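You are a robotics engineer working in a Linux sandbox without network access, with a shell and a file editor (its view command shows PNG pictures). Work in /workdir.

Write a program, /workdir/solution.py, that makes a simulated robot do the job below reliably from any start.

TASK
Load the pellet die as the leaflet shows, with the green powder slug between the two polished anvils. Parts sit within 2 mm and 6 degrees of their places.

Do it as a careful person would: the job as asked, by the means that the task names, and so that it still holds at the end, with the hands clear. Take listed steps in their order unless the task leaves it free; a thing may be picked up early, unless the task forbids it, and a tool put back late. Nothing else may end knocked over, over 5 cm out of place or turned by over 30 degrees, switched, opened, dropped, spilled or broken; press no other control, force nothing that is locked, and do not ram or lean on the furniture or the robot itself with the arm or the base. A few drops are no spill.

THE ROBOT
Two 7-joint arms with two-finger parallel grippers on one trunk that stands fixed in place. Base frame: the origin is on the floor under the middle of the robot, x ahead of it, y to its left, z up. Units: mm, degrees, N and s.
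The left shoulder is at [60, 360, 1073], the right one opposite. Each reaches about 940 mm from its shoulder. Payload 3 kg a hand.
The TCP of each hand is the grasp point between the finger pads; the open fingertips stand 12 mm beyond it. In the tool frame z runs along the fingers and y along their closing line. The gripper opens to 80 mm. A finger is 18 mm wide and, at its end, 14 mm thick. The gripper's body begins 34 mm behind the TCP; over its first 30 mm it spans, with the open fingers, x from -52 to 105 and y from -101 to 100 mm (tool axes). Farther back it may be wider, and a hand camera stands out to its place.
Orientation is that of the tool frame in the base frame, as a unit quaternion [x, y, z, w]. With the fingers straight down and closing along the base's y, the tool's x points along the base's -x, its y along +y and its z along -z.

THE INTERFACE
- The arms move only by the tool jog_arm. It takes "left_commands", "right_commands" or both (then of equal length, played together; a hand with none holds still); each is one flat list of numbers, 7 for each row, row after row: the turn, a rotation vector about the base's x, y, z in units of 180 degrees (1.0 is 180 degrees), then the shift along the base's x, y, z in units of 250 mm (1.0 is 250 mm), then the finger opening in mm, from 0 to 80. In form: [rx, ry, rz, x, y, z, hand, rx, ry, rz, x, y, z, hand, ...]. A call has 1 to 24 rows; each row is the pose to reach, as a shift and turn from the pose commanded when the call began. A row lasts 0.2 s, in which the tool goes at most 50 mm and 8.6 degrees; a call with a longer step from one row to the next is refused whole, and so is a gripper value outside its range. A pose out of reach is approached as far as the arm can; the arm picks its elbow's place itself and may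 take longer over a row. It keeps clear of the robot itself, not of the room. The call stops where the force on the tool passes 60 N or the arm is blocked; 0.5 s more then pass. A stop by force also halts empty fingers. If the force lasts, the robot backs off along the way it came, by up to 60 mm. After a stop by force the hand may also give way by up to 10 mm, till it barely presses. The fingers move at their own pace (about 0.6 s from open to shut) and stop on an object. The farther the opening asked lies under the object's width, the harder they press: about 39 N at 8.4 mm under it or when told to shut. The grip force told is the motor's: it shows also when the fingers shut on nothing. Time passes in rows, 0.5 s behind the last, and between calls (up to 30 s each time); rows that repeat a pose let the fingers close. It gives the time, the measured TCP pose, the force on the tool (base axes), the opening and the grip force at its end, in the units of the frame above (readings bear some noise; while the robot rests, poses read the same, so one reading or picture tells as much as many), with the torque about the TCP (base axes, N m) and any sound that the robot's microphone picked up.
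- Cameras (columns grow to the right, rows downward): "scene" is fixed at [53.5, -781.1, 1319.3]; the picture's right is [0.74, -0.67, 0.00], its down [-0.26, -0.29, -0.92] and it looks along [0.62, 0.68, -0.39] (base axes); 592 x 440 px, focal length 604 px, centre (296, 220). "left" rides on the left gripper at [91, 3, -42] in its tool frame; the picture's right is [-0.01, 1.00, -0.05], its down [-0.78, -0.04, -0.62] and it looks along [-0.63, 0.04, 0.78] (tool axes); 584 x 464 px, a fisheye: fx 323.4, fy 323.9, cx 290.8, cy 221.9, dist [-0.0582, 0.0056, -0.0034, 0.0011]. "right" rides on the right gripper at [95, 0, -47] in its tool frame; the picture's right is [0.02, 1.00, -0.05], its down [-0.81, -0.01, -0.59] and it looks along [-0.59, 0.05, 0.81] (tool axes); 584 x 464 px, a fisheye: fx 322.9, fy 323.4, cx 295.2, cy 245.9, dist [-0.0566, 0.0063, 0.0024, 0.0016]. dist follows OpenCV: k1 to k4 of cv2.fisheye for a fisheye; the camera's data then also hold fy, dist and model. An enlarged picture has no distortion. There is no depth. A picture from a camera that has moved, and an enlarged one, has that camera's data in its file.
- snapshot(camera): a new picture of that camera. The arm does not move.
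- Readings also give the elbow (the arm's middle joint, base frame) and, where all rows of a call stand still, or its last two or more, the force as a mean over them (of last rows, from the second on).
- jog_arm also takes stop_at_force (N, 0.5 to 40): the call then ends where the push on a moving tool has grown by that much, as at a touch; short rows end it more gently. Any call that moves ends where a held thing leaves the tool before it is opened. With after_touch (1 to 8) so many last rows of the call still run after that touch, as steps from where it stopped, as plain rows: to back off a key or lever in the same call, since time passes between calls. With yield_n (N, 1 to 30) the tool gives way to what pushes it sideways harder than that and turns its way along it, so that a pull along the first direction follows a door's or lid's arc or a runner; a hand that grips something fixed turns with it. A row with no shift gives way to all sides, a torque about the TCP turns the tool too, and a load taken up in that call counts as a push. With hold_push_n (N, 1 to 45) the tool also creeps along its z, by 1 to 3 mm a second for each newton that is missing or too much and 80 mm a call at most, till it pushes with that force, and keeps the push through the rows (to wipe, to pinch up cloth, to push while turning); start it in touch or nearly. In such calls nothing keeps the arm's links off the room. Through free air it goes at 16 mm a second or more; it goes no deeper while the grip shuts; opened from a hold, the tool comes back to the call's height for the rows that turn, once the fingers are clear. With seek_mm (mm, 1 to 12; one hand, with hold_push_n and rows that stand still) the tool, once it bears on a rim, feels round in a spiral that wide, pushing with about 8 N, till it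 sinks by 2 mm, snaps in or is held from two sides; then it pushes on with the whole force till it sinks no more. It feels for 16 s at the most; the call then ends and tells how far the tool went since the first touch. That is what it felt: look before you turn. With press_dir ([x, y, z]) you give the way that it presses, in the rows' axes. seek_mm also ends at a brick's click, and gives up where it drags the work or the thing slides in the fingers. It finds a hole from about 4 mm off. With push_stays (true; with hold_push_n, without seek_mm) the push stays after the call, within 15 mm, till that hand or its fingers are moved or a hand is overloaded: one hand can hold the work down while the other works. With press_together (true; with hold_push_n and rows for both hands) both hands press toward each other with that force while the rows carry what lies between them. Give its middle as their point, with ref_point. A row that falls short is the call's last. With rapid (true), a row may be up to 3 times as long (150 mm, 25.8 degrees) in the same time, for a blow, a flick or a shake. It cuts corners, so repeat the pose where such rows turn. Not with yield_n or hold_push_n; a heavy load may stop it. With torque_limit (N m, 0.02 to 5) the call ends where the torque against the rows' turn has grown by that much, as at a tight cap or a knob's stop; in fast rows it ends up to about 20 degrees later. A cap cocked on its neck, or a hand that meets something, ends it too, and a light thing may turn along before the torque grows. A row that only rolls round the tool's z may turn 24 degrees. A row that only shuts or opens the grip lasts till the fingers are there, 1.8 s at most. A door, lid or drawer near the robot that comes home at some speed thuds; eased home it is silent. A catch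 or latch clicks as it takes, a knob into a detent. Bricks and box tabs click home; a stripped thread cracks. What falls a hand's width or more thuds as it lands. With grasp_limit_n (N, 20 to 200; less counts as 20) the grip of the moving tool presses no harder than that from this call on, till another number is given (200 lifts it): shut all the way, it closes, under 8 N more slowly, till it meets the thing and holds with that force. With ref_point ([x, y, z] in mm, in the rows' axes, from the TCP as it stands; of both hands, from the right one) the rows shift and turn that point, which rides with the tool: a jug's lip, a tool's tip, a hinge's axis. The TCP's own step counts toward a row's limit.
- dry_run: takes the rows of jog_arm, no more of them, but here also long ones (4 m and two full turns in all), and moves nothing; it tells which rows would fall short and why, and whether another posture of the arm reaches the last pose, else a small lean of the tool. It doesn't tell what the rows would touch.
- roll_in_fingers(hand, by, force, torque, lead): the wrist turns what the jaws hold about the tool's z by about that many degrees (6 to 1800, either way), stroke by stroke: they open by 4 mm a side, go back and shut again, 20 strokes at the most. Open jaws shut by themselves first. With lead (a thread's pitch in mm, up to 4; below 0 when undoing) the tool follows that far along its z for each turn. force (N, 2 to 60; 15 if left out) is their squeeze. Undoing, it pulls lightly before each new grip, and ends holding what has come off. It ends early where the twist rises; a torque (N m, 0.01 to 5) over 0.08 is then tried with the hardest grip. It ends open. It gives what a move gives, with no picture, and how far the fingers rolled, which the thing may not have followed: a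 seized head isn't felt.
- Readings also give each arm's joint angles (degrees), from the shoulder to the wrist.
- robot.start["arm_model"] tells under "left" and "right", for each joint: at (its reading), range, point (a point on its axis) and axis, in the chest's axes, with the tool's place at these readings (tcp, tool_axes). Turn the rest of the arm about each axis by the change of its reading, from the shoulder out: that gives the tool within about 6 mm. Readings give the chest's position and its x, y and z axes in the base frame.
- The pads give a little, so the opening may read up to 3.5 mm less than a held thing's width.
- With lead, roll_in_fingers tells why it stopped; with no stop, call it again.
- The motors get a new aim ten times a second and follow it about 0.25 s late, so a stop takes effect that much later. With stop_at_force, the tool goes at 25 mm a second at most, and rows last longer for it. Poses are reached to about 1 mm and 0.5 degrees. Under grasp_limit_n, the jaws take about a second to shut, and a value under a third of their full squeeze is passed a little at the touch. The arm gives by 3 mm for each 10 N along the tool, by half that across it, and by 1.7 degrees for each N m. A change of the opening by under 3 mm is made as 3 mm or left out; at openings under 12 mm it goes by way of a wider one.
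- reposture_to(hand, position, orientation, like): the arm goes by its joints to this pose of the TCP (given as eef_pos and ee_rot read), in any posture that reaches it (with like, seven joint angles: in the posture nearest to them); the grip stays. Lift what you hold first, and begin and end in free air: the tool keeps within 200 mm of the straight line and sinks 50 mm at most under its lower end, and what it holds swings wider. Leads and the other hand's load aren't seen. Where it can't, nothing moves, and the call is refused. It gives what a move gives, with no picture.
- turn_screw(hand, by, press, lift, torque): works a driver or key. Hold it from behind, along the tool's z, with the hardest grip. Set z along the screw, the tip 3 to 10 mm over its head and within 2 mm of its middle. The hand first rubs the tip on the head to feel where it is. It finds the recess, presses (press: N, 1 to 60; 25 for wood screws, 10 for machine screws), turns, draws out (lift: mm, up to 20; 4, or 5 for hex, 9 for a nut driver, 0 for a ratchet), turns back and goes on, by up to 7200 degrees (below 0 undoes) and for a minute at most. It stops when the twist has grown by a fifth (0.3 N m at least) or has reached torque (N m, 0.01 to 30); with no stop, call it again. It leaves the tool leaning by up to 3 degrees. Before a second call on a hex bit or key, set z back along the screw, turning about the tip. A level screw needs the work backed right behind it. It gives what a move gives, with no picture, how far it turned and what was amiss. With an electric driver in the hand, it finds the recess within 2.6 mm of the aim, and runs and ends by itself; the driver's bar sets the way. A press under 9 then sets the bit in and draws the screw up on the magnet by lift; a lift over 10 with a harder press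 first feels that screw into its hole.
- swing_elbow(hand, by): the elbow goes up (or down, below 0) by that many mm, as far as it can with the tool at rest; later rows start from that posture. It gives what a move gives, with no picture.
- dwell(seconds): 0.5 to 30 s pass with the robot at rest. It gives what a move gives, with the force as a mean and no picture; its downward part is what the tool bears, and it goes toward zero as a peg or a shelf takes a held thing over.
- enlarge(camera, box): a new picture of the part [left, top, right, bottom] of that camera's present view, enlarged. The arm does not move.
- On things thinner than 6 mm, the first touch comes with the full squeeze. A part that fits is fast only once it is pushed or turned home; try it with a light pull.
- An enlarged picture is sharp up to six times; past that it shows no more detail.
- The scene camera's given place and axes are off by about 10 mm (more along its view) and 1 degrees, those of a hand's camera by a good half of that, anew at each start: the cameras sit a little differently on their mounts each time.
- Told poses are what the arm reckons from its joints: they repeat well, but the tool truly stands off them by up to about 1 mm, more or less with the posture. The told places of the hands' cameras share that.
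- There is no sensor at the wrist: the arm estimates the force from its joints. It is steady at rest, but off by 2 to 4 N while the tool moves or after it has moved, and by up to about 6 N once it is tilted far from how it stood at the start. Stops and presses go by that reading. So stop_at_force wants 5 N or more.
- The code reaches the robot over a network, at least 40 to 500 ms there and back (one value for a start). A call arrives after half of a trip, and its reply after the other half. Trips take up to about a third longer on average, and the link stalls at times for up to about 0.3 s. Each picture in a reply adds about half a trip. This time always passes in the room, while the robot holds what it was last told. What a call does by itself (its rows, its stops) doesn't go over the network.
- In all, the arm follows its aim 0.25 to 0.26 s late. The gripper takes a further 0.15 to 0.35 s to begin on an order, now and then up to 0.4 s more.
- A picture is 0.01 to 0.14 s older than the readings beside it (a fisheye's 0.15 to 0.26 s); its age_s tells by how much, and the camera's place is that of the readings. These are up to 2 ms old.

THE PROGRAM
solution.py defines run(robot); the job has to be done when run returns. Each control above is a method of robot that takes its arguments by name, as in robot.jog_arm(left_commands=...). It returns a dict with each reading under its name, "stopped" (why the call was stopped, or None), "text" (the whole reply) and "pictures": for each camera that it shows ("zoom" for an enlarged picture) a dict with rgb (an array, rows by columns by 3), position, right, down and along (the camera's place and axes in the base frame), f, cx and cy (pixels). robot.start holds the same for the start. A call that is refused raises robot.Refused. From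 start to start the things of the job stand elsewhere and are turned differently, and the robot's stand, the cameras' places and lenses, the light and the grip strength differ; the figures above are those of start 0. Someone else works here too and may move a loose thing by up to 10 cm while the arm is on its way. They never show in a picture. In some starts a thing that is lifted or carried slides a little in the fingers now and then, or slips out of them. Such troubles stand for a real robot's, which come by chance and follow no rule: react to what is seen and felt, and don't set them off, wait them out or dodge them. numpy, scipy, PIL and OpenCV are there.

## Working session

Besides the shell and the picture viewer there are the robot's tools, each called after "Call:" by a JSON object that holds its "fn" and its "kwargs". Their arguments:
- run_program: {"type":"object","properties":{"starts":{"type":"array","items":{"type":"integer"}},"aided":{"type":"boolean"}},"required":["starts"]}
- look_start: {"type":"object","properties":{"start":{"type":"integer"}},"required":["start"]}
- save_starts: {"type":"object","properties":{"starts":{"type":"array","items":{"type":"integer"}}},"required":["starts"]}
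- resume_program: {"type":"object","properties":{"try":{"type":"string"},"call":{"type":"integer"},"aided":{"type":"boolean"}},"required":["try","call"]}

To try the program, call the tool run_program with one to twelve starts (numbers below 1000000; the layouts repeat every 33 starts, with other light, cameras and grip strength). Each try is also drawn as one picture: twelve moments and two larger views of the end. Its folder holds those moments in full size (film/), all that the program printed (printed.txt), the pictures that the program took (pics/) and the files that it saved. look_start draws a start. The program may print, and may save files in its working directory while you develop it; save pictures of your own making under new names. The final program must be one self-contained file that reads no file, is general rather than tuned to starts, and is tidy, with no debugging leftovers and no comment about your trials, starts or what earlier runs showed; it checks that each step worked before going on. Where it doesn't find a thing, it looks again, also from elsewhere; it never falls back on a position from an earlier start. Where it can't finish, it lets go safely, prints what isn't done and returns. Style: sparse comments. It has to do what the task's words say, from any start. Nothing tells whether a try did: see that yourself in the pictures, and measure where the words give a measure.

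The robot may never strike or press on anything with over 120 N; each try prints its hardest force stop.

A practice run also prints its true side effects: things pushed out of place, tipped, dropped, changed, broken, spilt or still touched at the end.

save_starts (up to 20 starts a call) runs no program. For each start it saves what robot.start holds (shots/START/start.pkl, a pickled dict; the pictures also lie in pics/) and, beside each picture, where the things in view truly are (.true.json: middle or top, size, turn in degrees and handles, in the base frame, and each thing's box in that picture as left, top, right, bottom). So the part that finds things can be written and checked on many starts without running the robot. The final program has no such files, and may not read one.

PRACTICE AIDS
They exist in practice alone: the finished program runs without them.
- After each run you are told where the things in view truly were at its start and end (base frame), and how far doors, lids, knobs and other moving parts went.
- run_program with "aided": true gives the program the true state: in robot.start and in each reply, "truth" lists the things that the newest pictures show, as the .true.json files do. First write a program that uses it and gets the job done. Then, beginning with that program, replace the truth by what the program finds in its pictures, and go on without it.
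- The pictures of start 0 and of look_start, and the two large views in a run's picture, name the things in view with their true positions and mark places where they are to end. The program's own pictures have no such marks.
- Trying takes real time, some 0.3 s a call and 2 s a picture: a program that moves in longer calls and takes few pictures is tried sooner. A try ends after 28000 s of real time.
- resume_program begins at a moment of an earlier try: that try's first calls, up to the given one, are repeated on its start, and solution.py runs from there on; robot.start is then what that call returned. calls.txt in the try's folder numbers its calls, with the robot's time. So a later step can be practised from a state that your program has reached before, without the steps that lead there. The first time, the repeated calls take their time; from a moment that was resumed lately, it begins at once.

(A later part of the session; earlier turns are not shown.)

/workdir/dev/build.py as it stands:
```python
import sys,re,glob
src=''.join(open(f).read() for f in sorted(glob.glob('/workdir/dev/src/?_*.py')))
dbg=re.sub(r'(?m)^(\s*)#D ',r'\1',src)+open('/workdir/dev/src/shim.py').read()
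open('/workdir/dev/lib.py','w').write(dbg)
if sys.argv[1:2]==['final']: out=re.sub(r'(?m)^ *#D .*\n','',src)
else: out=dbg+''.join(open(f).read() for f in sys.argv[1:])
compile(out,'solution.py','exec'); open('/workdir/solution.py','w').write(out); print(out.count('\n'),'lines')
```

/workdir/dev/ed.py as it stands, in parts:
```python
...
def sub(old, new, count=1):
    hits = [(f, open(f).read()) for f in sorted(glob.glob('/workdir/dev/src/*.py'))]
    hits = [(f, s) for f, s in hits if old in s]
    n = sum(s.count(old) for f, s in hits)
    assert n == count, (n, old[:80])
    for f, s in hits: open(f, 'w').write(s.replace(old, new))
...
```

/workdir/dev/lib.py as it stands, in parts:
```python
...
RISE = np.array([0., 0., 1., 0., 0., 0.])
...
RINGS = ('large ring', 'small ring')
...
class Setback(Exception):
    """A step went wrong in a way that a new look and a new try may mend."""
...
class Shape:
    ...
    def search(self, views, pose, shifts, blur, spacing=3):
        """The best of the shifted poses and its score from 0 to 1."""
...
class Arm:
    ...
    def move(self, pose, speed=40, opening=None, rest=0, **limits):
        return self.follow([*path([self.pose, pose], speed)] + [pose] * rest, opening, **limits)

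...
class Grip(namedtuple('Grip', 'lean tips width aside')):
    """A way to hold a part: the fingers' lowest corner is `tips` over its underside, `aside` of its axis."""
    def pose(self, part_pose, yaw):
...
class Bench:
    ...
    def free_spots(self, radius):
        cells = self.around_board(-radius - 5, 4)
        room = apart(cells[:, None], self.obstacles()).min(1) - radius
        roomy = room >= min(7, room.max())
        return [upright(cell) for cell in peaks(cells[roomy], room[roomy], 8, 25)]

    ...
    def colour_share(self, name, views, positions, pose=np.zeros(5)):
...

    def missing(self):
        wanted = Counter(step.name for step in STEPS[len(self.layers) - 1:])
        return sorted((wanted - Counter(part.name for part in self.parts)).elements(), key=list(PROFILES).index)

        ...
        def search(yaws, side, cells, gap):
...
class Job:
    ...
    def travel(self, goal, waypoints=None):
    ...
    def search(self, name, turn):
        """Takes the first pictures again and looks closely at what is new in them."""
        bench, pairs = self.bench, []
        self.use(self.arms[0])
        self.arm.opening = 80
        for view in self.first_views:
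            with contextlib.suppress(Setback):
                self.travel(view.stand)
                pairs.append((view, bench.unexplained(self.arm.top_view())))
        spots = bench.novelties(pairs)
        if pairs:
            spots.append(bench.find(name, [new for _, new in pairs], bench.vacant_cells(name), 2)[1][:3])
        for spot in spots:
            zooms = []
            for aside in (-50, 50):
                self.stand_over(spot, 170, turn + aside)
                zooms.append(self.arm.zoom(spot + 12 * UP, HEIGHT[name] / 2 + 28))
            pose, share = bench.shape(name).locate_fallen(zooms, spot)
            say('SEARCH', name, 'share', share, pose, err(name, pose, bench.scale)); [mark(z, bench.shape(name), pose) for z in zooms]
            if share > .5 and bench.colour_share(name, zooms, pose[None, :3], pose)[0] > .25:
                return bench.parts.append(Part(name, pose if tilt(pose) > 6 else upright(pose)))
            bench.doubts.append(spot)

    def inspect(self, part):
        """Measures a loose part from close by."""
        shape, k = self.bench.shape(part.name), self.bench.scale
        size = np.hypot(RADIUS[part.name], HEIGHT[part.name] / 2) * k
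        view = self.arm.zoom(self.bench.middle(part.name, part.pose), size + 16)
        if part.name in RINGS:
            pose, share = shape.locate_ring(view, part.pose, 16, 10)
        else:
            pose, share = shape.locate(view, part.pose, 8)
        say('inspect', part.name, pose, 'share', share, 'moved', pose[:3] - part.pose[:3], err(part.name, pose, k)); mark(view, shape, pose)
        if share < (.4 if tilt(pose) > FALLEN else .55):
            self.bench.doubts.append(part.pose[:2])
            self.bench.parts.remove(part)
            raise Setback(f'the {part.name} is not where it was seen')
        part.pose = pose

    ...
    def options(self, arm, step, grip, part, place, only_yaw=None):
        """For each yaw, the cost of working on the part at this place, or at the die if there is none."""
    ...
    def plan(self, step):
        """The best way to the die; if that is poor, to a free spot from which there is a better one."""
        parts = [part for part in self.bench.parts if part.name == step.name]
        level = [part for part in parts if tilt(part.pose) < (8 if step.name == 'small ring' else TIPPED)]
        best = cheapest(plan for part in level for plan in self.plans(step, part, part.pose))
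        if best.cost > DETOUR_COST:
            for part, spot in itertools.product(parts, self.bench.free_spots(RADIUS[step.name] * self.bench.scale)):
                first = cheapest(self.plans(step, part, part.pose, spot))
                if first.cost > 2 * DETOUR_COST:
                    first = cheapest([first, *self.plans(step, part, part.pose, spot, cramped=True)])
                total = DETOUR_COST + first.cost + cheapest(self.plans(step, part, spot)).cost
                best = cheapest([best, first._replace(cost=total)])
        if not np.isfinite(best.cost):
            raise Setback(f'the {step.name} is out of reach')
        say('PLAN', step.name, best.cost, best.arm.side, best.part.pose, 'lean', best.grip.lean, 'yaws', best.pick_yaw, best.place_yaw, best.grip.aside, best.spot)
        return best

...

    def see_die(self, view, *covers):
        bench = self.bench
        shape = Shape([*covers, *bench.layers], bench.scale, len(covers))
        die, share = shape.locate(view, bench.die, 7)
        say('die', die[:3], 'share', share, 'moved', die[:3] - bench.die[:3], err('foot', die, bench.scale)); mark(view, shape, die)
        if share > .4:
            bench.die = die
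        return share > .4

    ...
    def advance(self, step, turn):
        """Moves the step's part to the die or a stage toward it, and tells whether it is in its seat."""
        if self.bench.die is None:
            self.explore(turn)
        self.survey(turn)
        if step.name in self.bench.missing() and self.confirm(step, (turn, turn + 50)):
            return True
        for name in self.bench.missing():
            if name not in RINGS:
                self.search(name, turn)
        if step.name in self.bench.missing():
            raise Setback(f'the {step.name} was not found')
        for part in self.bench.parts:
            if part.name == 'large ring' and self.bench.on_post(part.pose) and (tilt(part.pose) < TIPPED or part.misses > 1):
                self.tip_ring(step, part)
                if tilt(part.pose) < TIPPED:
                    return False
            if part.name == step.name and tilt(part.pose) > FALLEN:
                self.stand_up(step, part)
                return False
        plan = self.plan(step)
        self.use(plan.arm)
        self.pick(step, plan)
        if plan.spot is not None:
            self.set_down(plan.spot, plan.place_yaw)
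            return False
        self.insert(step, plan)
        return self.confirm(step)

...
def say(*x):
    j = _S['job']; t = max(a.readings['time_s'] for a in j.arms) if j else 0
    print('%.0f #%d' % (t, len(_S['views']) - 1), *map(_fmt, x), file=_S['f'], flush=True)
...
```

```bash
cd /workdir/dev && cp -r src src_bak_058 && cat ed.py sum.py && python3 - <<'E'
from ed import *
sub('''            self.bench.doubts.append(part.pose[:2])
            self.bench.parts.remove(part)
            raise Setback(f'the {part.name} is not where it was seen')''','''            self.bench.doubt(part)
            raise Setback(f'the {part.name} is not where it was seen')''')
sub('''    def missing(self):
''','''    def doubt(self, part):
        self.doubts.append(part.pose[:2])
        self.parts.remove(part)

    def missing(self):
''')
sub('''        if not np.isfinite(best.cost):
            raise Setback(f'the {step.name} is out of reach')''','''        if not np.isfinite(best.cost):
            for part in parts:
                self.bench.doubt(part)
            raise Setback(f'the {step.name} is out of reach')''')
sub("if share > .5 and bench.colour_share(name, zooms","if share > .55 and bench.colour_share(name, zooms")
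sub('''    def see_die(self, view, *covers):''','''    def shed_ring(self, step):
        """A ring that is nowhere to be seen may hang on a fingertip; it is stood on the board and toppled off."""
        arm, grip = self.arm, Grip(0, 12, 70, 0)
        choices = [(*self.options(arm, step, grip, None, spot), spot) for spot in self.bench.free_spots(30)]
        yaws, cost, spot = min(choices, key=lambda choice: choice[1].min())
        #D say('SHED', cost.min(), spot)
        if np.isfinite(cost).any():
            low = grip.pose(spot, yaws[cost.argmin()])
            self.travel(low + 70 * RISE)
            arm.move(low + 9 * RISE, 6, rest=1)
            arm.grip(56)
            arm.move(low, 3, opening=44, rest=2)
            arm.grip(80)

    def see_die(self, view, *covers):''')
sub('''            if name not in RINGS:
                self.search(name, turn)
''','''            if name == 'large ring':
                self.shed_ring(step)
            elif name not in RINGS:
                self.search(name, turn)
''')
E
cd .. && python3 dev/build.py
```

```text
import glob
def sub(old, new, count=1):
    hits = [(f, open(f).read()) for f in sorted(glob.glob('/workdir/dev/src/*.py'))]
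    hits = [(f, s) for f, s in hits if old in s]
    n = sum(s.count(old) for f, s in hits)
    assert n == count, (n, old[:80])
    for f, s in hits: open(f, 'w').write(s.replace(old, new))
def between(start, end, new):
    """replace from start (inclusive) up to end (exclusive)"""
    hits = [(f, open(f).read()) for f in sorted(glob.glob('/workdir/dev/src/*.py'))]
    hits = [(f, s) for f, s in hits if start in s]
    assert len(hits) == 1 and hits[0][1].count(start) == 1, (len(hits), start)
    f, s = hits[0]; i = s.index(start); j = s.index(end, i + 1)
    open(f, 'w').write(s[:i] + new + s[j:])
import sys,glob,re,numpy as np
for d in sorted(glob.glob('/workdir/runs/*_start*')):
    n=int(d.split('/')[-1][:3])
    if not int(sys.argv[1])<=n<=int(sys.argv[2] if len(sys.argv)>2 else 999): continue
    try: L=open(d+'/out.txt').read().splitlines()
    except OSError: L=[]
    pr=open(d+'/printed.txt').read().strip().splitlines()
    print('==',d.split('/')[-1],L[-1] if L else '', '|', pr[-1][:70] if pr else '')
    o=''
    for l in L:
        w=l.split()
        if len(w)<3: continue
        if w[2]=='PLAN':
            m=re.search(r'PLAN (.*?) ([\d.inf]+) (l|r).* lean (\S+) .* (\S+)$',l); o+=' %s/%s%s/%.0f%s'%(m[1][:2],m[3],m[4],float(m[2]),'' if m[5]=='None' else '>')
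        elif w[2]=='touch': o+='.' if float(w[-1])<15 else ':'
        elif w[2]=='in': o+='^'
        elif w[2]=='TIP': o+=' T'
        elif w[2]=='unwind': o+=' U'
        elif w[2].isupper() and w[2] not in('STOP',): o+=' [%s %s %s]'%(w[1],w[2][:5],' '.join(w[3:])[:45])
        elif w[2]=='STOP' and 'held thing' not in l: o+=' [%s STOP %s]'%(w[1],l.split('): ')[-1][:30])
        elif w[2]=='route':
            g=float(l.split('gap ')[1].split()[0])
            if g<2: o+=' [%s gap %.1f]'%(w[1],g)
        elif w[2] in('inspect','load','die','seated','foot'):
            m=re.search(r'ERR\[(.*?)\]',l); sh=re.search(r'share (\S+)',l); e=np.array(m[1].split(),float) if m else np.zeros(3)
            if (abs(e).max()>1.9 or (sh and float(sh[1])<.55)) and not (w[2]=='load' and 'ring' in l and (float(sh[1])<.35 or 'False' in l) and e[2]>4): o+=' {%s %s %s %s}'%(w[1],w[2],sh[1][:4] if sh else '',m[1] if m else '')
        elif w[0]=='Traceback': o+=' CRASH '+L[-2]
    print('  ',o[:700])
1686 lines
```

Call:
{"fn": "resume_program", "kwargs": {"try": "056_start1", "call": 55, "aided": true}}

```text
start 1: the program ran to its end; ended at 531 s after 294 calls; force stops 0; side effects: none; picture: runs/059_start1/film.png
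truly, at the start (base frame, mm): die foot middle [682.0, -169.0, 872.0], turned -14.0 degrees; large seal ring middle [687.0, 146.0, 877.0], turned -169.0 degrees; polished anvil middle [772.0, 0.0, 875.0], turned 179.0 degrees; die barrel middle [761.0, 170.0, 892.0], turned -177.0 degrees; green powder slug middle [681.0, -18.0, 873.0], turned 153.0 degrees; polished anvil middle [712.0, -74.0, 875.0], turned 157.0 degrees; long plunger middle [763.0, -76.0, 893.0], turned -144.0 degrees; small seal ring middle [692.0, 72.0, 877.0], turned 3.0 degrees; die leaflet middle [688.0, -485.0, 988.0], turned -94.0 degrees; die parts board middle [734.0, 47.0, 867.0], turned -87.0 degrees; balance power switch middle [888.0, 158.0, 906.0], turned to -7.0 degrees (shut -7.0, open 7.0); balance tare button middle [891.0, 16.0, 907.0], slid to -0.0 (shut 0.0, open 3.0); chalk suspension tube middle [900.0, -433.0, 907.0], turned -107.0 degrees; settled oxide tube middle [878.0, -504.0, 907.0], turned -107.0 degrees; hot plate stirrer speed dial middle [904.0, -236.0, 913.0], turned to 22.0 degrees (shut 0.0, open 240.0); chalk suspension tube middle [922.0, -362.0, 907.0], turned -107.0 degrees
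truly, at the end (base frame, mm): die foot middle [683.0, -168.0, 872.0], turned -11.0 degrees; large seal ring middle [682.0, -178.0, 879.0], turned -136.0 degrees; polished anvil middle [681.0, -178.0, 921.0], turned 117.0 degrees; die barrel middle [682.0, -178.0, 908.0], turned 177.0 degrees; green powder slug middle [683.0, -178.0, 906.0], turned 148.0 degrees; long plunger middle [682.0, -178.0, 956.0], turned -143.0 degrees; small seal ring middle [682.0, -177.0, 936.0], turned -4.0 degrees; die leaflet middle [688.0, -485.0, 988.0], turned -94.0 degrees
truly, parts that move: balance power switch turns from -7 (shut) to 7 (open) degrees: -7 at the start, -7 to -7 on the way, -7 at the end; balance tare button slides from 0 (shut) to 3 (open) mm: -0 at the start, -0 to -0 on the way, -0 at the end; hot plate stirrer speed dial turns from 0 (shut) to 240 (open) degrees: 22 at the start, 22 to 22 on the way, 22 at the end; balance pan slides from -1 (shut) to 6 (open) mm: 0 at the start, 0 to 0 on the way, 0 at the end; hot plate stirrer heat dial turns from 0 (shut) to 240 (open) degrees: 82.8 at the start, 82.8 to 82.8 on the way, 82.8 at the end; hot plate stirrer power switch turns from -7 (shut) to 7 (open) degrees: -7 at the start, -7 to -7 on the way, -7 at the end; main bench first top drawer slides from 0 (shut) to 370 (open) mm: 28.3 at the start, 28.3 to 28.3 on the way, 28.3 at the end
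Trying again: the large ring was not found.
Trying again: the large ring lies otherwise than it seemed.
The die is loaded.
```

```bash
cd /workdir && python3 dev/sum.py 59
```

```text
== 059_start1 531 #66 cpu 34.49 | The die is loaded.
    {#15 seated 0.23 51.0 32.5 -75.1} [#15 ASKEW [1.0 7.3 27.5 0.0 1.0] 0.269 ERR[49.8 39.8 -6] {#16 seated 0.22 45.2 -78.2 -74.9} [#16 ASKEW [-1.9 -5.1 24.5 0.3 0.4] 0.351 ERR[41.9 -86.1] [#16 SHED 0.000 [685.0 145.7 865.7 0.0 0.0]] [#16 SETBA the large ring was not found] T [#19 SETBA the large ring lies otherwise than it seemed] la/l0/6> la/r0/1 an/r0/1 ba/l18/3 [#41 SEEK [1.9 0.6 1.6 -0.9 0.1 -0.1] [-2.30 -1.200 4.0] U sl/r0/1 U an/r-8/1 pl/r0/0 sm/r0/0....^
```

Call:
{"fn": "run_program", "kwargs": {"starts": [104,109,112,113,119,120,121,122,124,128,130,131], "aided": true}}

```text
start 104: the program ran to its end; ended at 641 s after 280 calls; force stops 0; side effects: none; picture: runs/060_start104/film.png
truly, at the start (base frame, mm): die foot middle [741.0, -18.0, 873.0], turned 108.0 degrees; large seal ring middle [412.0, -106.0, 878.0], turned 95.0 degrees; polished anvil middle [527.0, 19.0, 875.0], turned -66.0 degrees; die barrel middle [378.0, -48.0, 891.0], turned -157.0 degrees; green powder slug middle [595.0, -28.0, 873.0], turned -123.0 degrees; polished anvil middle [535.0, -64.0, 875.0], turned 19.0 degrees; long plunger middle [604.0, 40.0, 892.0], turned 18.0 degrees; small seal ring middle [484.0, -74.0, 878.0], turned 94.0 degrees; balance pan middle [397.0, 290.0, 938.0], slid to -0.0 (shut -1.0, open 6.0); balance tare button middle [503.0, 185.0, 905.0], slid to -0.0 (shut 0.0, open 3.0); die parts board middle [496.0, -28.0, 868.0], turned 24.0 degrees; balance middle [410.0, 253.0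, 892.0], turned 19.0 degrees; balance power switch middle [379.0, 139.0, 905.0], turned to -7.0 degrees (shut -7.0, open 7.0); hot plate stirrer heat dial middle [633.0, 194.0, 917.0], turned to 163.2 degrees (shut 0.0, open 240.0); hot plate stirrer middle [655.0, 321.0, 1047.0], turned 15.0 degrees; hot plate stirrer power switch middle [685.0, 209.0, 909.0], turned to -7.0 degrees (shut -7.0, open 7.0)
truly, at the end (base frame, mm): die foot middle [742.0, -18.0, 873.0], turned 108.0 degrees; large seal ring middle [751.0, -15.0, 880.0], turned 22.0 degrees; die barrel middle [751.0, -15.0, 906.0], turned 26.0 degrees; long plunger middle [751.0, -15.0, 951.0], turned 20.0 degrees; small seal ring middle [751.0, -16.0, 932.0], turned 101.0 degrees; balance pan middle [397.0, 290.0, 938.0], slid to -0.0 (shut -1.0, open 6.0); balance middle [410.0, 253.0, 892.0], turned 19.0 degrees; balance tare button middle [503.0, 185.0, 905.0], slid to -0.0 (shut 0.0, open 3.0); balance power switch middle [379.0, 139.0, 905.0], turned to -7.0 degrees (shut -7.0, open 7.0); hot plate stirrer middle [655.0, 321.0, 1047.0], turned 15.0 degrees; hot plate stirrer heat dial middle [633.0, 194.0, 917.0], turned to 163.2 degrees (shut 0.0, open 240.0)
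truly, parts that move: balance pan slides from -1 (shut) to 6 (open) mm: -0 at the start, -0 to -0 on the way, -0 at the end; balance tare button slides from 0 (shut) to 3 (open) mm: -0 at the start, -0 to -0 on the way, -0 at the end; balance power switch turns from -7 (shut) to 7 (open) degrees: -7 at the start, -7 to -7 on the way, -7 at the end; hot plate stirrer heat dial turns from 0 (shut) to 240 (open) degrees: 163.2 at the start, 163.2 to 163.2 on the way, 163.2 at the end; hot plate stirrer power switch turns from -7 (shut) to 7 (open) degrees: -7 at the start, -7 to -7 on the way, -7 at the end; hot plate stirrer speed dial turns from 0 (shut) to 240 (open) degrees: 34.4 at the start, 34.4 to 34.4 on the way, 34.4 at the end; main bench first top drawer slides from 0 (shut) to 370 (open) mm: 61.5 at the start, 61.5 to 61.5 on the way, 61.5 at the end
The die is loaded.

start 109: the program did not end by itself; ended at 130 s after 84 calls; force stops 0; side effects: die foot is still touched; die seal is still touched; picture: runs/060_start109/film.png
truly, at the start (base frame, mm): die foot middle [743.0, 30.0, 870.0], turned -32.0 degrees; large seal ring middle [697.0, 352.0, 876.0], turned -170.0 degrees; polished anvil middle [713.0, 191.0, 873.0], turned 136.0 degrees; die barrel middle [766.0, 385.0, 890.0], turned 7.0 degrees; green powder slug middle [736.0, 151.0, 871.0], turned -165.0 degrees; polished anvil middle [797.0, 242.0, 873.0], turned -71.0 degrees; long plunger middle [803.0, 168.0, 891.0], turned -43.0 degrees; small seal ring middle [716.0, 272.0, 876.0], turned 175.0 degrees; die leaflet middle [800.0, -283.0, 987.0], turned -84.0 degrees; die parts board middle [757.0, 248.0, 866.0], turned -78.0 degrees; hot plate stirrer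 speed dial middle [957.0, -3.0, 914.0], turned to 66.4 degrees (shut 0.0, open 240.0); chalk suspension tube middle [970.0, -180.0, 902.0], turned -83.0 degrees; yellow tube rack middle [972.0, -197.0, 876.0], turned -83.0 degrees; hot plate stirrer power switch middle [952.0, 52.0, 906.0], turned to -7.0 degrees (shut -7.0, open 7.0); settled oxide tube middle [978.0, -249.0, 902.0], turned -83.0 degrees; glass rod middle [905.0, 77.0, 857.0], turned -83.0 degrees
truly, at the end (base frame, mm): die foot middle [743.0, 30.0, 870.0], turned -32.0 degrees; large seal ring middle [738.0, 22.0, 888.0], turned -164.0 degrees; polished anvil middle [713.0, 191.0, 873.0], turned 136.0 degrees; die barrel middle [766.0, 385.0, 890.0], turned 7.0 degrees; green powder slug middle [736.0, 151.0, 871.0], turned -165.0 degrees; polished anvil middle [797.0, 242.0, 873.0], turned -71.0 degrees; long plunger middle [803.0, 168.0, 891.0], turned -43.0 degrees; small seal ring middle [716.0, 272.0, 876.0], turned 175.0 degrees; glass rod middle [905.0, 77.0, 857.0], turned -83.0 degrees; hot plate stirrer power switch middle [952.0, 52.0, 906.0], turned to -7.0 degrees (shut -7.0, open 7.0); hot plate stirrer speed dial middle [957.0, -3.0, 914.0], turned to 66.4 degrees (shut 0.0, open 240.0); hot plate stirrer heat dial middle [944.0, 107.0, 914.0], turned to 98.6 degrees (shut 0.0, open 240.0); die parts board middle [757.0, 248.0, 866.0], turned -78.0 degrees; chalk suspension tube middle [962.0, -111.0, 902.0], turned -83.0 degrees; main bench first top drawer middle [831.0, 154.0, 682.0], slid to 0.0 (shut 0.0, open 370.0); die leaflet middle [800.0, -283.0, 987.0], turned -84.0 degrees
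truly, parts that move: hot plate stirrer speed dial turns from 0 (shut) to 240 (open) degrees: 66.4 at the start, 66.4 to 66.4 on the way, 66.4 at the end; hot plate stirrer power switch turns from -7 (shut) to 7 (open) degrees: -7 at the start, -7 to -7 on the way, -7 at the end; balance tare button slides from 0 (shut) to 3 (open) mm: -0 at the start, -0 to -0 on the way, -0 at the end; hot plate stirrer heat dial turns from 0 (shut) to 240 (open) degrees: 98.6 at the start, 98.6 to 98.6 on the way, 98.6 at the end; balance power switch turns from -7 (shut) to 7 (open) degrees: -7 at the start, -7 to -7 on the way, -7 at the end; balance pan slides from -1 (shut) to 6 (open) mm: -0 at the start, -0 to -0 on the way, -0 at the end; main bench first top drawer slides from 0 (shut) to 370 (open) mm: 0 at the start, 0 to 0 on the way, 0 at the end

start 112: the program did not end by itself; ended at 224 s after 118 calls; force stops 0; side effects: none; picture: runs/060_start112/film.png
truly, at the start (base frame, mm): die foot middle [826.0, -149.0, 865.0], turned 118.0 degrees; large seal ring middle [711.0, 148.0, 869.0], turned -157.0 degrees; polished anvil middle [739.0, 32.0, 867.0], turned -38.0 degrees; die barrel middle [785.0, 173.0, 883.0], turned 17.0 degrees; green powder slug middle [789.0, 16.0, 865.0], turned 81.0 degrees; polished anvil middle [742.0, -92.0, 867.0], turned 13.0 degrees; long plunger middle [801.0, -65.0, 884.0], turned -168.0 degrees; small seal ring middle [724.0, 71.0, 869.0], turned 3.0 degrees; die parts board middle [767.0, 49.0, 860.0], turned -80.0 degrees; die leaflet middle [826.0, -424.0, 982.0], turned -85.0 degrees
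truly, at the end (base frame, mm): die foot middle [826.0, -149.0, 865.0], turned 118.0 degrees; large seal ring middle [730.0, 2.0, 862.0], turned -137.0 degrees; polished anvil middle [792.0, 105.0, 867.0], turned -35.0 degrees; die barrel middle [785.0, 173.0, 883.0], turned 17.0 degrees; green powder slug middle [789.0, 16.0, 865.0], turned 81.0 degrees; polished anvil middle [742.0, -92.0, 867.0], turned 13.0 degrees; long plunger middle [801.0, -65.0, 884.0], turned -168.0 degrees; small seal ring middle [724.0, 72.0, 869.0], turned 48.0 degrees; die parts board middle [767.0, 49.0, 860.0], turned -80.0 degrees; balance tare button middle [985.0, 105.0, 899.0], slid to -0.0 (shut 0.0, open 3.0); balance power switch middle [971.0, 242.0, 899.0], turned to -7.0 degrees (shut -7.0, open 7.0); hot plate stirrer heat dial middle [985.0, -38.0, 904.0], turned to 112.9 degrees (shut 0.0, open 240.0); glass rod middle [934.0, -63.0, 853.0], turned -85.0 degrees; hot plate stirrer power switch middle [991.0, -88.0, 897.0], turned to -7.0 degrees (shut -7.0, open 7.0); hot plate stirrer speed dial middle [994.0, -138.0, 904.0], turned to 170.7 degrees (shut 0.0, open 240.0); balance middle [1078.0, 181.0, 886.0], turned -85.0 degrees
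truly, parts that move: balance tare button slides from 0 (shut) to 3 (open) mm: -0 at the start, -0 to -0 on the way, -0 at the end; hot plate stirrer heat dial turns from 0 (shut) to 240 (open) degrees: 112.9 at the start, 112.9 to 112.9 on the way, 112.9 at the end; hot plate stirrer power switch turns from -7 (shut) to 7 (open) degrees: -7 at the start, -7 to -7 on the way, -7 at the end; balance power switch turns from -7 (shut) to 7 (open) degrees: -7 at the start, -7 to -7 on the way, -7 at the end; hot plate stirrer speed dial turns from 0 (shut) to 240 (open) degrees: 170.7 at the start, 170.7 to 170.7 on the way, 170.7 at the end; main bench first top drawer slides from 0 (shut) to 370 (open) mm: 0 at the start, 0 to 0 on the way, 0 at the end
Trying again: the hand did not get to its place.
Trying again: the large ring lies otherwise than it seemed.

start 113: the simulator could not run this start; take another

start 119: the program ran to its end; ended at 639 s after 279 calls; force stops 0; side effects: none; picture: runs/060_start119/film.png
truly, at the start (base frame, mm): die foot middle [764.0, -176.0, 867.0], turned -146.0 degrees; large seal ring middle [660.0, 171.0, 872.0], turned -22.0 degrees; polished anvil middle [753.0, 21.0, 870.0], turned -105.0 degrees; die barrel middle [756.0, 162.0, 886.0], turned -2.0 degrees; green powder slug middle [667.0, -21.0, 868.0], turned 86.0 degrees; polished anvil middle [666.0, 18.0, 870.0], turned 160.0 degrees; long plunger middle [777.0, -5.0, 887.0], turned -48.0 degrees; small seal ring middle [667.0, 96.0, 872.0], turned -169.0 degrees; die leaflet middle [748.0, -448.0, 984.0], turned -90.0 degrees; die parts board middle [711.0, 73.0, 863.0], turned -83.0 degrees; chalk suspension tube middle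 [916.0, -361.0, 901.0], turned -87.0 degrees; chalk suspension tube middle [912.0, -289.0, 901.0], turned -87.0 degrees; settled oxide tube middle [919.0, -434.0, 901.0], turned -87.0 degrees; balance power switch middle [918.0, 202.0, 901.0], turned to -7.0 degrees (shut -7.0, open 7.0); wax tube middle [921.0, -470.0, 901.0], turned -87.0 degrees; yellow tube rack middle [917.0, -379.0, 874.0], turned -87.0 degrees
truly, at the end (base frame, mm): die foot middle [766.0, -176.0, 867.0], turned -146.0 degrees; large seal ring middle [761.0, -169.0, 875.0], turned -103.0 degrees; polished anvil middle [761.0, -169.0, 915.0], turned -111.0 degrees; die barrel middle [761.0, -169.0, 902.0], turned -6.0 degrees; green powder slug middle [761.0, -170.0, 901.0], turned 88.0 degrees; polished anvil middle [761.0, -169.0, 886.0], turned 151.0 degrees; long plunger middle [761.0, -169.0, 949.0], turned -91.0 degrees; small seal ring middle [761.0, -169.0, 929.0], turned -178.0 degrees
truly, parts that move: balance power switch turns from -7 (shut) to 7 (open) degrees: -7 at the start, -7 to -7 on the way, -7 at the end; balance tare button slides from 0 (shut) to 3 (open) mm: -0 at the start, -0 to -0 on the way, -0 at the end; hot plate stirrer heat dial turns from 0 (shut) to 240 (open) degrees: 54.4 at the start, 54.4 to 54.4 on the way, 54.4 at the end; hot plate stirrer power switch turns from -7 (shut) to 7 (open) degrees: -7 at the start, -7 to -7 on the way, -7 at the end; hot plate stirrer speed dial turns from 0 (shut) to 240 (open) degrees: 81.6 at the start, 81.6 to 81.6 on the way, 81.6 at the end; balance pan slides from -1 (shut) to 6 (open) mm: 0 at the start, 0 to 0 on the way, 0 at the end; main bench first top drawer slides from 0 (shut) to 370 (open) mm: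 0 at the start, 0 to 0 on the way, 0 at the end
The die is loaded.

start 120: the program did not end by itself; ended at 54 s after 41 calls; force stops 0; side effects: none; picture: runs/060_start120/film.png
truly, at the start (base frame, mm): die foot middle [666.0, -117.0, 869.0], turned -45.0 degrees; large seal ring middle [631.0, 222.0, 872.0], turned 8.0 degrees; polished anvil middle [707.0, 88.0, 871.0], turned -43.0 degrees; die barrel middle [719.0, 200.0, 888.0], turned 18.0 degrees; green powder slug middle [644.0, 81.0, 868.0], turned -41.0 degrees; polished anvil middle [618.0, 12.0, 871.0], turned -91.0 degrees; long plunger middle [713.0, 29.0, 889.0], turned -8.0 degrees; small seal ring middle [634.0, 143.0, 873.0], turned 18.0 degrees; die parts board middle [669.0, 114.0, 863.0], turned -90.0 degrees; die leaflet middle [705.0, -422.0, 985.0], turned -90.0 degrees; balance power switch middle [865.0, 254.0, 903.0], turned to -7.0 degrees (shut -7.0, open 7.0); balance tare button middle [852.0, 111.0, 904.0], slid to -0.0 (shut 0.0, open 3.0); glass rod middle [810.0, -64.0, 856.0], turned -90.0 degrees; chalk suspension tube middle [879.0, -254.0, 906.0], turned -90.0 degrees; chalk suspension tube middle [880.0, -332.0, 906.0], turned -90.0 degrees
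truly, at the end (base frame, mm): die foot middle [666.0, -117.0, 869.0], turned -45.0 degrees; large seal ring middle [631.0, 222.0, 872.0], turned 8.0 degrees; polished anvil middle [707.0, 88.0, 871.0], turned -43.0 degrees; die barrel middle [719.0, 200.0, 888.0], turned 18.0 degrees; green powder slug middle [644.0, 81.0, 868.0], turned -41.0 degrees; polished anvil middle [618.0, 12.0, 871.0], turned -91.0 degrees; long plunger middle [713.0, 29.0, 889.0], turned -8.0 degrees; small seal ring middle [634.0, 143.0, 873.0], turned 18.0 degrees; die parts board middle [669.0, 114.0, 863.0], turned -90.0 degrees; balance tare button middle [852.0, 111.0, 904.0], slid to -0.0 (shut 0.0, open 3.0); glass rod middle [810.0, -64.0, 856.0], turned -90.0 degrees; hot plate stirrer heat dial middle [928.0, -65.0, 905.0], turned to 46.8 degrees (shut 0.0, open 240.0); balance power switch middle [865.0, 254.0, 903.0], turned to -7.0 degrees (shut -7.0, open 7.0); balance middle [962.0, 171.0, 890.0], turned -96.0 degrees; balance pan middle [1005.0, 167.0, 939.0], slid to 0.0 (shut -1.0, open 6.0); main bench first top drawer middle [778.0, 13.0, 680.0], slid to 0.0 (shut 0.0, open 370.0)
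truly, parts that move: balance power switch turns from -7 (shut) to 7 (open) degrees: -7 at the start, -7 to -7 on the way, -7 at the end; balance tare button slides from 0 (shut) to 3 (open) mm: -0 at the start, -0 to -0 on the way, -0 at the end; hot plate stirrer heat dial turns from 0 (shut) to 240 (open) degrees: 46.8 at the start, 46.8 to 46.8 on the way, 46.8 at the end; balance pan slides from -1 (shut) to 6 (open) mm: 0 at the start, 0 to 0 on the way, 0 at the end; hot plate stirrer power switch turns from -7 (shut) to 7 (open) degrees: -7 at the start, -7 to -7 on the way, -7 at the end; hot plate stirrer speed dial turns from 0 (shut) to 240 (open) degrees: 28 at the start, 28 to 28 on the way, 28 at the end; main bench first top drawer slides from 0 (shut) to 370 (open) mm: 0 at the start, 0 to 0 on the way, 0 at the end

start 121: the program ran to its end; ended at 564 s after 271 calls; force stops 0; side effects: none; picture: runs/060_start121/film.png
truly, at the start (base frame, mm): die foot middle [763.0, -168.0, 859.0], turned 71.0 degrees; large seal ring middle [749.0, 159.0, 865.0], turned 179.0 degrees; polished anvil middle [736.0, 23.0, 862.0], turned -170.0 degrees; die barrel middle [826.0, 171.0, 878.0], turned -35.0 degrees; green powder slug middle [741.0, -82.0, 860.0], turned -122.0 degrees; polished anvil middle [816.0, -19.0, 862.0], turned -60.0 degrees; long plunger middle [813.0, -67.0, 879.0], turned 119.0 degrees; small seal ring middle [748.0, 77.0, 865.0], turned -162.0 degrees; die parts board middle [791.0, 46.0, 855.0], turned -91.0 degrees; die leaflet middle [780.0, -465.0, 976.0], turned -88.0 degrees; balance power switch middle [1021.0, 147.0, 893.0], turned to -7.0 degrees (shut -7.0, open 7.0); balance tare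 button middle [1013.0, 10.0, 893.0], slid to -0.0 (shut 0.0, open 3.0)
truly, at the end (base frame, mm): die foot middle [763.0, -168.0, 859.0], turned 71.0 degrees; large seal ring middle [770.0, -172.0, 866.0], turned -137.0 degrees; polished anvil middle [772.0, -171.0, 878.0], turned -167.0 degrees; die barrel middle [772.0, -171.0, 893.0], turned -37.0 degrees; green powder slug middle [772.0, -170.0, 892.0], turned -129.0 degrees; polished anvil middle [771.0, -171.0, 906.0], turned -49.0 degrees; long plunger middle [772.0, -171.0, 940.0], turned 88.0 degrees; small seal ring middle [772.0, -171.0, 920.0], turned 156.0 degrees
truly, parts that move: balance power switch turns from -7 (shut) to 7 (open) degrees: -7 at the start, -7 to -7 on the way, -7 at the end; balance tare button slides from 0 (shut) to 3 (open) mm: -0 at the start, -0 to -0 on the way, -0 at the end; hot plate stirrer heat dial turns from 0 (shut) to 240 (open) degrees: 12.9 at the start, 12.9 to 12.9 on the way, 12.9 at the end; hot plate stirrer power switch turns from -7 (shut) to 7 (open) degrees: -7 at the start, -7 to -7 on the way, -7 at the end; balance pan slides from -1 (shut) to 6 (open) mm: 0 at the start, 0 to 0 on the way, 0 at the end; hot plate stirrer speed dial turns from 0 (shut) to 240 (open) degrees: 225 at the start, 225 to 225 on the way, 225 at the end; main bench first top drawer slides from 0 (shut) to 370 (open) mm: 0 at the start, 0 to 0 on the way, 0 at the end
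The die is loaded.

start 122: the program ran to its end; ended at 1079 s after 549 calls; force stops 0; side effects: none; picture: runs/060_start122/film.png
truly, at the start (base frame, mm): die foot middle [767.0, -126.0, 858.0], turned 119.0 degrees; large seal ring middle [734.0, 231.0, 863.0], turned -8.0 degrees; polished anvil middle [813.0, 91.0, 860.0], turned 119.0 degrees; die barrel middle [796.0, 225.0, 877.0], turned 26.0 degrees; green powder slug middle [743.0, 55.0, 858.0], turned 148.0 degrees; polished anvil middle [779.0, 17.0, 860.0], turned -59.0 degrees; long plunger middle [844.0, 33.0, 878.0], turned -164.0 degrees; small seal ring middle [748.0, 147.0, 863.0], turned 173.0 degrees; die parts board middle [793.0, 122.0, 853.0], turned -81.0 degrees; die leaflet middle [833.0, -402.0, 975.0], turned -89.0 degrees; balance power switch middle [1014.0, 249.0, 891.0], turned to -7.0 degrees (shut -7.0, open 7.0); balance tare button middle [1018.0, 113.0, 892.0], slid to -0.0 (shut 0.0, open 3.0)
truly, at the end (base frame, mm): die foot middle [767.0, -126.0, 858.0], turned 119.0 degrees; large seal ring middle [775.0, -121.0, 865.0], turned -146.0 degrees; die barrel middle [775.0, -122.0, 892.0], turned 26.0 degrees; long plunger middle [775.0, -122.0, 939.0], turned -166.0 degrees; small seal ring middle [775.0, -123.0, 919.0], turned 13.0 degrees
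truly, parts that move: balance power switch turns from -7 (shut) to 7 (open) degrees: -7 at the start, -7 to -7 on the way, -7 at the end; balance tare button slides from 0 (shut) to 3 (open) mm: -0 at the start, -0 to -0 on the way, -0 at the end; hot plate stirrer heat dial turns from 0 (shut) to 240 (open) degrees: 128.4 at the start, 128.4 to 128.4 on the way, 128.4 at the end; hot plate stirrer power switch turns from -7 (shut) to 7 (open) degrees: -7 at the start, -7 to -7 on the way, -7 at the end; balance pan slides from -1 (shut) to 6 (open) mm: 0 at the start, 0 to 0 on the way, 0 at the end; hot plate stirrer speed dial turns from 0 (shut) to 240 (open) degrees: 38.7 at the start, 38.7 to 38.7 on the way, 38.7 at the end; main bench first top drawer slides from 0 (shut) to 370 (open) mm: 0 at the start, 0 to 0 on the way, 0 at the end
Trying again: the barrel slipped out of the fingers.
Trying again: the small ring was not found.
Trying again: the small ring was not found.
Trying again: the small ring lies otherwise than it seemed.
Trying again: the small ring slipped out of the fingers.
Trying again: the small ring lies otherwise than it seemed.
Trying again: the small ring slipped out of the fingers.
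Trying again: the small ring lies otherwise than it seemed.
Trying again: the small ring slipped out of the fingers.
Trying again: the small ring lies otherwise than it seemed.
The die is loaded.

start 124: the program ran to its end; ended at 826 s after 465 calls; force stops 0; side effects: none; picture: runs/060_start124/film.png
truly, at the start (base frame, mm): die foot middle [748.0, -158.0, 868.0], turned -2.0 degrees; large seal ring middle [687.0, 171.0, 874.0], turned -165.0 degrees; polished anvil middle [713.0, 27.0, 871.0], turned -33.0 degrees; die barrel middle [752.0, 190.0, 886.0], turned 40.0 degrees; green powder slug middle [797.0, 58.0, 869.0], turned -159.0 degrees; polished anvil middle [738.0, -38.0, 871.0], turned 63.0 degrees; long plunger middle [823.0, 2.0, 887.0], turned -122.0 degrees; small seal ring middle [712.0, 92.0, 874.0], turned -163.0 degrees; die leaflet middle [801.0, -456.0, 986.0], turned -91.0 degrees; die parts board middle [759.0, 74.0, 864.0], turned -73.0 degrees; chalk suspension tube middle [964.0, -361.0, 906.0], turned -87.0 degrees; chalk suspension tube middle [961.0, -284.0, 906.0], turned -87.0 degrees
truly, at the end (base frame, mm): die foot middle [748.0, -158.0, 868.0], turned -2.0 degrees; large seal ring middle [747.0, -167.0, 874.0], turned 141.0 degrees; die barrel middle [747.0, -166.0, 899.0], turned 41.0 degrees; green powder slug middle [747.0, -166.0, 898.0], turned -165.0 degrees; polished anvil middle [747.0, -167.0, 911.0], turned 49.0 degrees; long plunger middle [747.0, -167.0, 941.0], turned -124.0 degrees; small seal ring middle [747.0, -167.0, 923.0], turned -163.0 degrees
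truly, parts that move: balance tare button slides from 0 (shut) to 3 (open) mm: -0 at the start, -0 to -0 on the way, -0 at the end; hot plate stirrer heat dial turns from 0 (shut) to 240 (open) degrees: 91.3 at the start, 91.3 to 91.3 on the way, 91.3 at the end; balance power switch turns from -7 (shut) to 7 (open) degrees: -7 at the start, -7 to -7 on the way, -7 at the end; hot plate stirrer power switch turns from -7 (shut) to 7 (open) degrees: -7 at the start, -7 to -7 on the way, -7 at the end; hot plate stirrer speed dial turns from 0 (shut) to 240 (open) degrees: 105.1 at the start, 105.1 to 105.1 on the way, 105.1 at the end; balance pan slides from -1 (shut) to 6 (open) mm: 0 at the start, 0 to 0 on the way, 0 at the end; main bench first top drawer slides from 0 (shut) to 370 (open) mm: 0 at the start, 0 to 0 on the way, 0 at the end
Trying again: the large ring is not between the fingers.
Trying again: the anvil is not where it was seen.
Trying again: the small ring slipped out of the fingers.
Trying again: the small ring slipped out of the fingers.
Trying again: the small ring slipped out of the fingers.
The die is loaded.

start 128: the program ran to its end; ended at 440 s after 239 calls; force stops 0; side effects: none; picture: runs/060_start128/film.png
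truly, at the start (base frame, mm): die foot middle [646.0, -54.0, 873.0], turned -89.0 degrees; large seal ring middle [677.0, 265.0, 879.0], turned -11.0 degrees; polished anvil middle [709.0, 88.0, 876.0], turned -72.0 degrees; die barrel middle [741.0, 242.0, 893.0], turned 64.0 degrees; green powder slug middle [649.0, 122.0, 874.0], turned 66.0 degrees; polished anvil middle [597.0, 59.0, 876.0], turned 108.0 degrees; long plunger middle [693.0, 57.0, 895.0], turned 174.0 degrees; small seal ring middle [656.0, 190.0, 879.0], turned -25.0 degrees; die leaflet middle [668.0, -384.0, 989.0], turned -95.0 degrees; die parts board middle [688.0, 150.0, 869.0], turned -105.0 degrees; chalk suspension tube middle [839.0, -252.0, 906.0], turned -96.0 degrees; chalk suspension tube middle [832.0, -323.0, 906.0], turned -96.0 degrees; hot plate stirrer speed dial middle [871.0, -143.0, 910.0], turned to 201.9 degrees (shut 0.0, open 240.0); settled oxide tube middle [824.0, -394.0, 906.0], turned -96.0 degrees; yellow tube rack middle [830.0, -341.0, 879.0], turned -96.0 degrees; hot plate stirrer power switch middle [878.0, -94.0, 903.0], turned to -7.0 degrees (shut -7.0, open 7.0)
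truly, at the end (base frame, mm): die foot middle [646.0, -54.0, 873.0], turned -94.0 degrees; large seal ring middle [637.0, -53.0, 881.0], turned 70.0 degrees; die barrel middle [637.0, -53.0, 910.0], turned 60.0 degrees; long plunger middle [637.0, -53.0, 959.0], turned 172.0 degrees; small seal ring middle [637.0, -54.0, 938.0], turned -34.0 degrees; die leaflet middle [668.0, -384.0, 989.0], turned -95.0 degrees
truly, parts that move: hot plate stirrer speed dial turns from 0 (shut) to 240 (open) degrees: 201.9 at the start, 201.9 to 201.9 on the way, 201.9 at the end; hot plate stirrer power switch turns from -7 (shut) to 7 (open) degrees: -7 at the start, -7 to -7 on the way, -7 at the end; balance tare button slides from 0 (shut) to 3 (open) mm: -0 at the start, -0 to -0 on the way, -0 at the end; balance power switch turns from -7 (shut) to 7 (open) degrees: -7 at the start, -7 to -7 on the way, -7 at the end; hot plate stirrer heat dial turns from 0 (shut) to 240 (open) degrees: 238.2 at the start, 238.2 to 238.2 on the way, 238.2 at the end; balance pan slides from -1 (shut) to 6 (open) mm: -0 at the start, -0 to -0 on the way, -0 at the end; main bench first top drawer slides from 0 (shut) to 370 (open) mm: 0 at the start, 0 to 0 on the way, 0 at the end
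The die is loaded.

start 130: the simulator could not run this start; take another

start 131: the program ran to its end; ended at 690 s after 348 calls; force stops 0; side effects: none; picture: runs/060_start131/film.png
truly, at the start (base frame, mm): die foot middle [799.0, -72.0, 874.0], turned 177.0 degrees; large seal ring middle [764.0, 287.0, 879.0], turned 11.0 degrees; polished anvil middle [758.0, 153.0, 877.0], turned 43.0 degrees; die barrel middle [828.0, 286.0, 893.0], turned 89.0 degrees; green powder slug middle [737.0, 52.0, 874.0], turned -32.0 degrees; polished anvil middle [813.0, 121.0, 877.0], turned -167.0 degrees; long plunger middle [835.0, 45.0, 895.0], turned 102.0 degrees; small seal ring middle [759.0, 205.0, 879.0], turned -2.0 degrees; die parts board middle [794.0, 170.0, 869.0], turned -95.0 degrees; die leaflet middle [851.0, -352.0, 990.0], turned -82.0 degrees; balance power switch middle [974.0, 306.0, 905.0], turned to -7.0 degrees (shut -7.0, open 7.0)
truly, at the end (base frame, mm): die foot middle [799.0, -72.0, 874.0], turned 177.0 degrees; large seal ring middle [800.0, -63.0, 882.0], turned 72.0 degrees; die barrel middle [800.0, -62.0, 910.0], turned 88.0 degrees; long plunger middle [799.0, -63.0, 958.0], turned 111.0 degrees; small seal ring middle [799.0, -63.0, 938.0], turned 6.0 degrees
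truly, parts that move: balance power switch turns from -7 (shut) to 7 (open) degrees: -7 at the start, -7 to -7 on the way, -7 at the end; balance tare button slides from 0 (shut) to 3 (open) mm: -0 at the start, -0 to -0 on the way, -0 at the end; hot plate stirrer heat dial turns from 0 (shut) to 240 (open) degrees: 124.4 at the start, 124.4 to 124.4 on the way, 124.4 at the end; hot plate stirrer power switch turns from -7 (shut) to 7 (open) degrees: -7 at the start, -7 to -7 on the way, -7 at the end; hot plate stirrer speed dial turns from 0 (shut) to 240 (open) degrees: 56.1 at the start, 56.1 to 56.1 on the way, 56.1 at the end; balance pan slides from -1 (shut) to 6 (open) mm: -0 at the start, -0 to -0 on the way, -0 at the end; main bench first top drawer slides from 0 (shut) to 370 (open) mm: 0 at the start, 0 to 0 on the way, 0 at the end
The die is loaded.
```

```bash
cd /workdir && python3 dev/sum.py 60; grep -B6 -A3 SEEK runs/059_start1/out.txt | cut -c1-220
```

```text
== 060_start104 641 #59 cpu 93.16 | The die is loaded.
    T la/l0/11> la/r-8/6 an/l-15/3 U ba/l-8/2 sl/l-8/1 {#40 seated 0.49 -0.8 -2.3 -0.3} U an/l-8/1 U pl/l-8/1 U sm/r0/1.^:.^
== 060_start109 127 #21 settle miss [0.3 0.2 -0.7 -0.2 0.1 -0.1] | 
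    T la/l0/6> la/l0/0
== 060_start112 219 #27 weigh anvil 0.433 ERR[0.3 -1.8 1.9] | Trying again: the large ring lies otherwise than it seemed.
    T la/l0/9> [#16 SETBA the hand did not get to its place] {#17 load 0.23 -0.0 -12.1 2.7} T [#20 SETBA the large ring lies otherwise than it seemed] la/l0/9> [#25 STOP the force on the tool changed ]
== 060_start113 339 #56 route [560.0 150.0 1200.0 180.0 0.0 0.0] [400.0 0.0 1200.0 180.0 0.0 0.0] gap 99.00 7 [454.7 51.3 1200.0] 1200.0 1200.0 0 [-77.9 -46.4 71.4 100.7 43.7 95.7 -8.4] | Trying again: the parts board was not found.
    [#3 SETBA the parts board was not found] [#7 SETBA the parts board was not found] [#11 SETBA the parts board was not found] [#15 SETBA the parts board was not found] [#19 SETBA the parts board was not found] [#23 SETBA the parts board was not found] [#27 SETBA the parts board was not found] [#31 SETBA the parts board was not found] [#35 SETBA the parts board was not found] [#39 SETBA the parts board was not found] [#43 SETBA the parts board was not found] [#47 SETBA the parts board was not found] [#51 SETBA the parts board was not found] [#55 SETBA the parts board was not found]
== 060_start119 638 #63 cpu 87.59 | The die is loaded.
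    T la/l0/6> la/r0/1 U an/r0/0 ba/l0/6> ba/r0/1 sl/r0/0 an/r-8/1 pl/r-8/1 {#56 die 0.89 -0.4 -0.4 2.2} sm/r0/0..:.^ {#62 die 0.92 -0.1 -0.8 2.0} {#63 die 0.91 -0.1 -0.9 2.1}
== 060_start120 53 #11 board [667.0 113.6 862.2] 90.00 [283.8 138.1] 0.762 [[669.0 114.0 863.0] -90.00 [287.0 139.0] 0] | 
   
== 060_start121 564 #63 cpu 89.06 | The die is loaded.
    T la/l0/7> la/r0/1 U an/r0/0 ba/l-8/6> ba/r0/1 sl/r0/0 an/r25/5 pl/r-8/1 sm/r10/4.^
== 060_start122 1079 #121 cpu 221.1 | The die is loaded.
    T la/l0/16> la/r18/10 an/r-8/1 ba/l25/5 U {#33 load 0.10 -4.0 -39.3 44.2} [#33 SETBA the barrel slipped out of the fingers] U ba/l25/4 sl/r-8/1 U an/l25/4 {#51 seated 0.70 -2.2 0.5 -0.4} U pl/l25/4 sm/l0/9>...^ sm/r10/4.^ {#69 seated 0.23 3.2 -3.5 -42.4} [#69 ASKEW [-1.4 1.9 115.7 -41.3 -9.3] 0.610 ERR[-0.9 -0] T [#69 STROK None [-0.6 2.0 2.9 -0.0 0.0 -0.3]] {#70 seated 0.29 7.3 -13.3 -15.4} [#70 ASKEW [4.1 6.7 82.5 -38.5 -8.5] 0.270 ERR[14.7 -5.1] {#71 seated 0.25 8.8 -16.9 -15.3} [#71 ASKEW [-12.3 6.9 97.2 -21.5 -17.2] 0.398 ERR[-2.7 -] {#72 seated 0.18 14.2 -15.3 -15.1} [#72 ASKEW [-10.3 12.8 90.8 37.4 -27.4] 0.340 ERR[-0.2 -] U {#78 seated 0.29 7.6 -14.3 -15.0} [#78 ASKEW [11.0 8.1 73.7
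== 060_start124 826 #97 cpu 107.6 | The die is loaded.
    T T T la/l0/7> [#22 SETBA the large ring is not between the fingers] la/l0/7> la/r0/2 an/r0/0 {#36 inspect 0 28.8 -69.8 -1.0} [#36 SETBA the anvil is not where it was seen] {#42 seated 0.19 32.8 -196.2 13.7} {#43 seated 0.22 38.1 -195.1 13.5} [#50 SEARC anvil share 0.889 [765.7 50.0 862.9 1.1 -1.1]] an/r0/1 U ba/l25/5 U sl/r25/4 an/r10/1 pl/r18/2 sm/r0/1 {#81 inspect 0.83 -2.0 0.5 -0.4}.^ [#82 SETBA the small ring slipped out of the fingers] sm/r0/1.^ [#86 SETBA the small ring slipped out of the fingers] sm/r0/1.....^...^ [#91 SETBA the small ring slipped out of the fingers] sm/r0/0.^
== 060_start128 440 #58 cpu 91.31 | The die is loaded.
    T la/l0/6> la/l0/1 an/l0/0 [#27 SEEK [-0.2 0.2 -0.5 -0.4 0.1 0.0] [1.800 2.80 8.30] ba/l0/0 sl/l0/0 an/l10/6 pl/l0/0 sm/l0/0..:.^
== 060_start130 257 #37 novelties [[[50.4 157.5 10.8] 0.514] [[220.1 -166.0 0.8] 0.422] [[217.6 -115.8 0.8] 0.414] [[221.7 26.3 0.8] 0.394]] | Trying again: the anvil is not where it was seen.
    T la/l0/5> [#16 STOP the force on the tool changed ] la/l0/0 an/l0/0 {#25 inspect 0.20 -32.8 -47.9 -0.5} [#25 SETBA the anvil is not where it was seen] {#31 seated 0.42 -50.8 -158.8 16.5} {#32 seated 0.41 -47.7 -154.3 15.8}
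== 060_start131 690 #63 cpu 86.83 | The die is loaded.
    T la/l0/11> la/r10/6 an/r25/4 U ba/l18/4 U sl/r10/2 U an/l18/4 U pl/l25/4 sm/l0/9>::.:..:.::.:..:.::.^ sm/r10/4.^
322 #39 gripped 52.20 62.40 53.42
324 #40 load barrel share 0.948 True moved [1.3 -0.4 0.0 0.2 -0.1] 51.50 57.70 ERR[-1.0 -0.1 0.7]
324 #40 route [760.0 170.7 927.9 -16.2 18.0 0.0] [678.5 -176.3 996.9 -17.9 18.0 0.0] gap 17.55 7 [695.7 -103.3 996.9] 960.7 996.9 0 [30.6 33.7 -17.0 99.6 17.4 30.9 -192.1]
329 #41 load barrel share 0.957 True moved [-0.2 -0.1 -0.1 0.2 -0.5] 51.50 58.10 ERR[-0.4 -0.1 0.1] tilt 1
329 #41 die [679.6 -178.1 854.5] share 0.884 moved [-0.1 -1.4 -0.1] ERR[-1.1 -0.2 -1.0]
335 #41 lowered None [0.5 -0.4 1.6 0.1 0.0 0.0] [0.200 0.700 -0.700] 51.50 57.60
352 #41 SEEK [1.9 0.6 1.6 -0.9 0.1 -0.1] [-2.30 -1.200 4.00]
width: 51.5
left_finger_force: 58.1
left_joint angles: [50.8, 52.5, -13.8, 66.2, 5.0, 45.6, -158.0]
```

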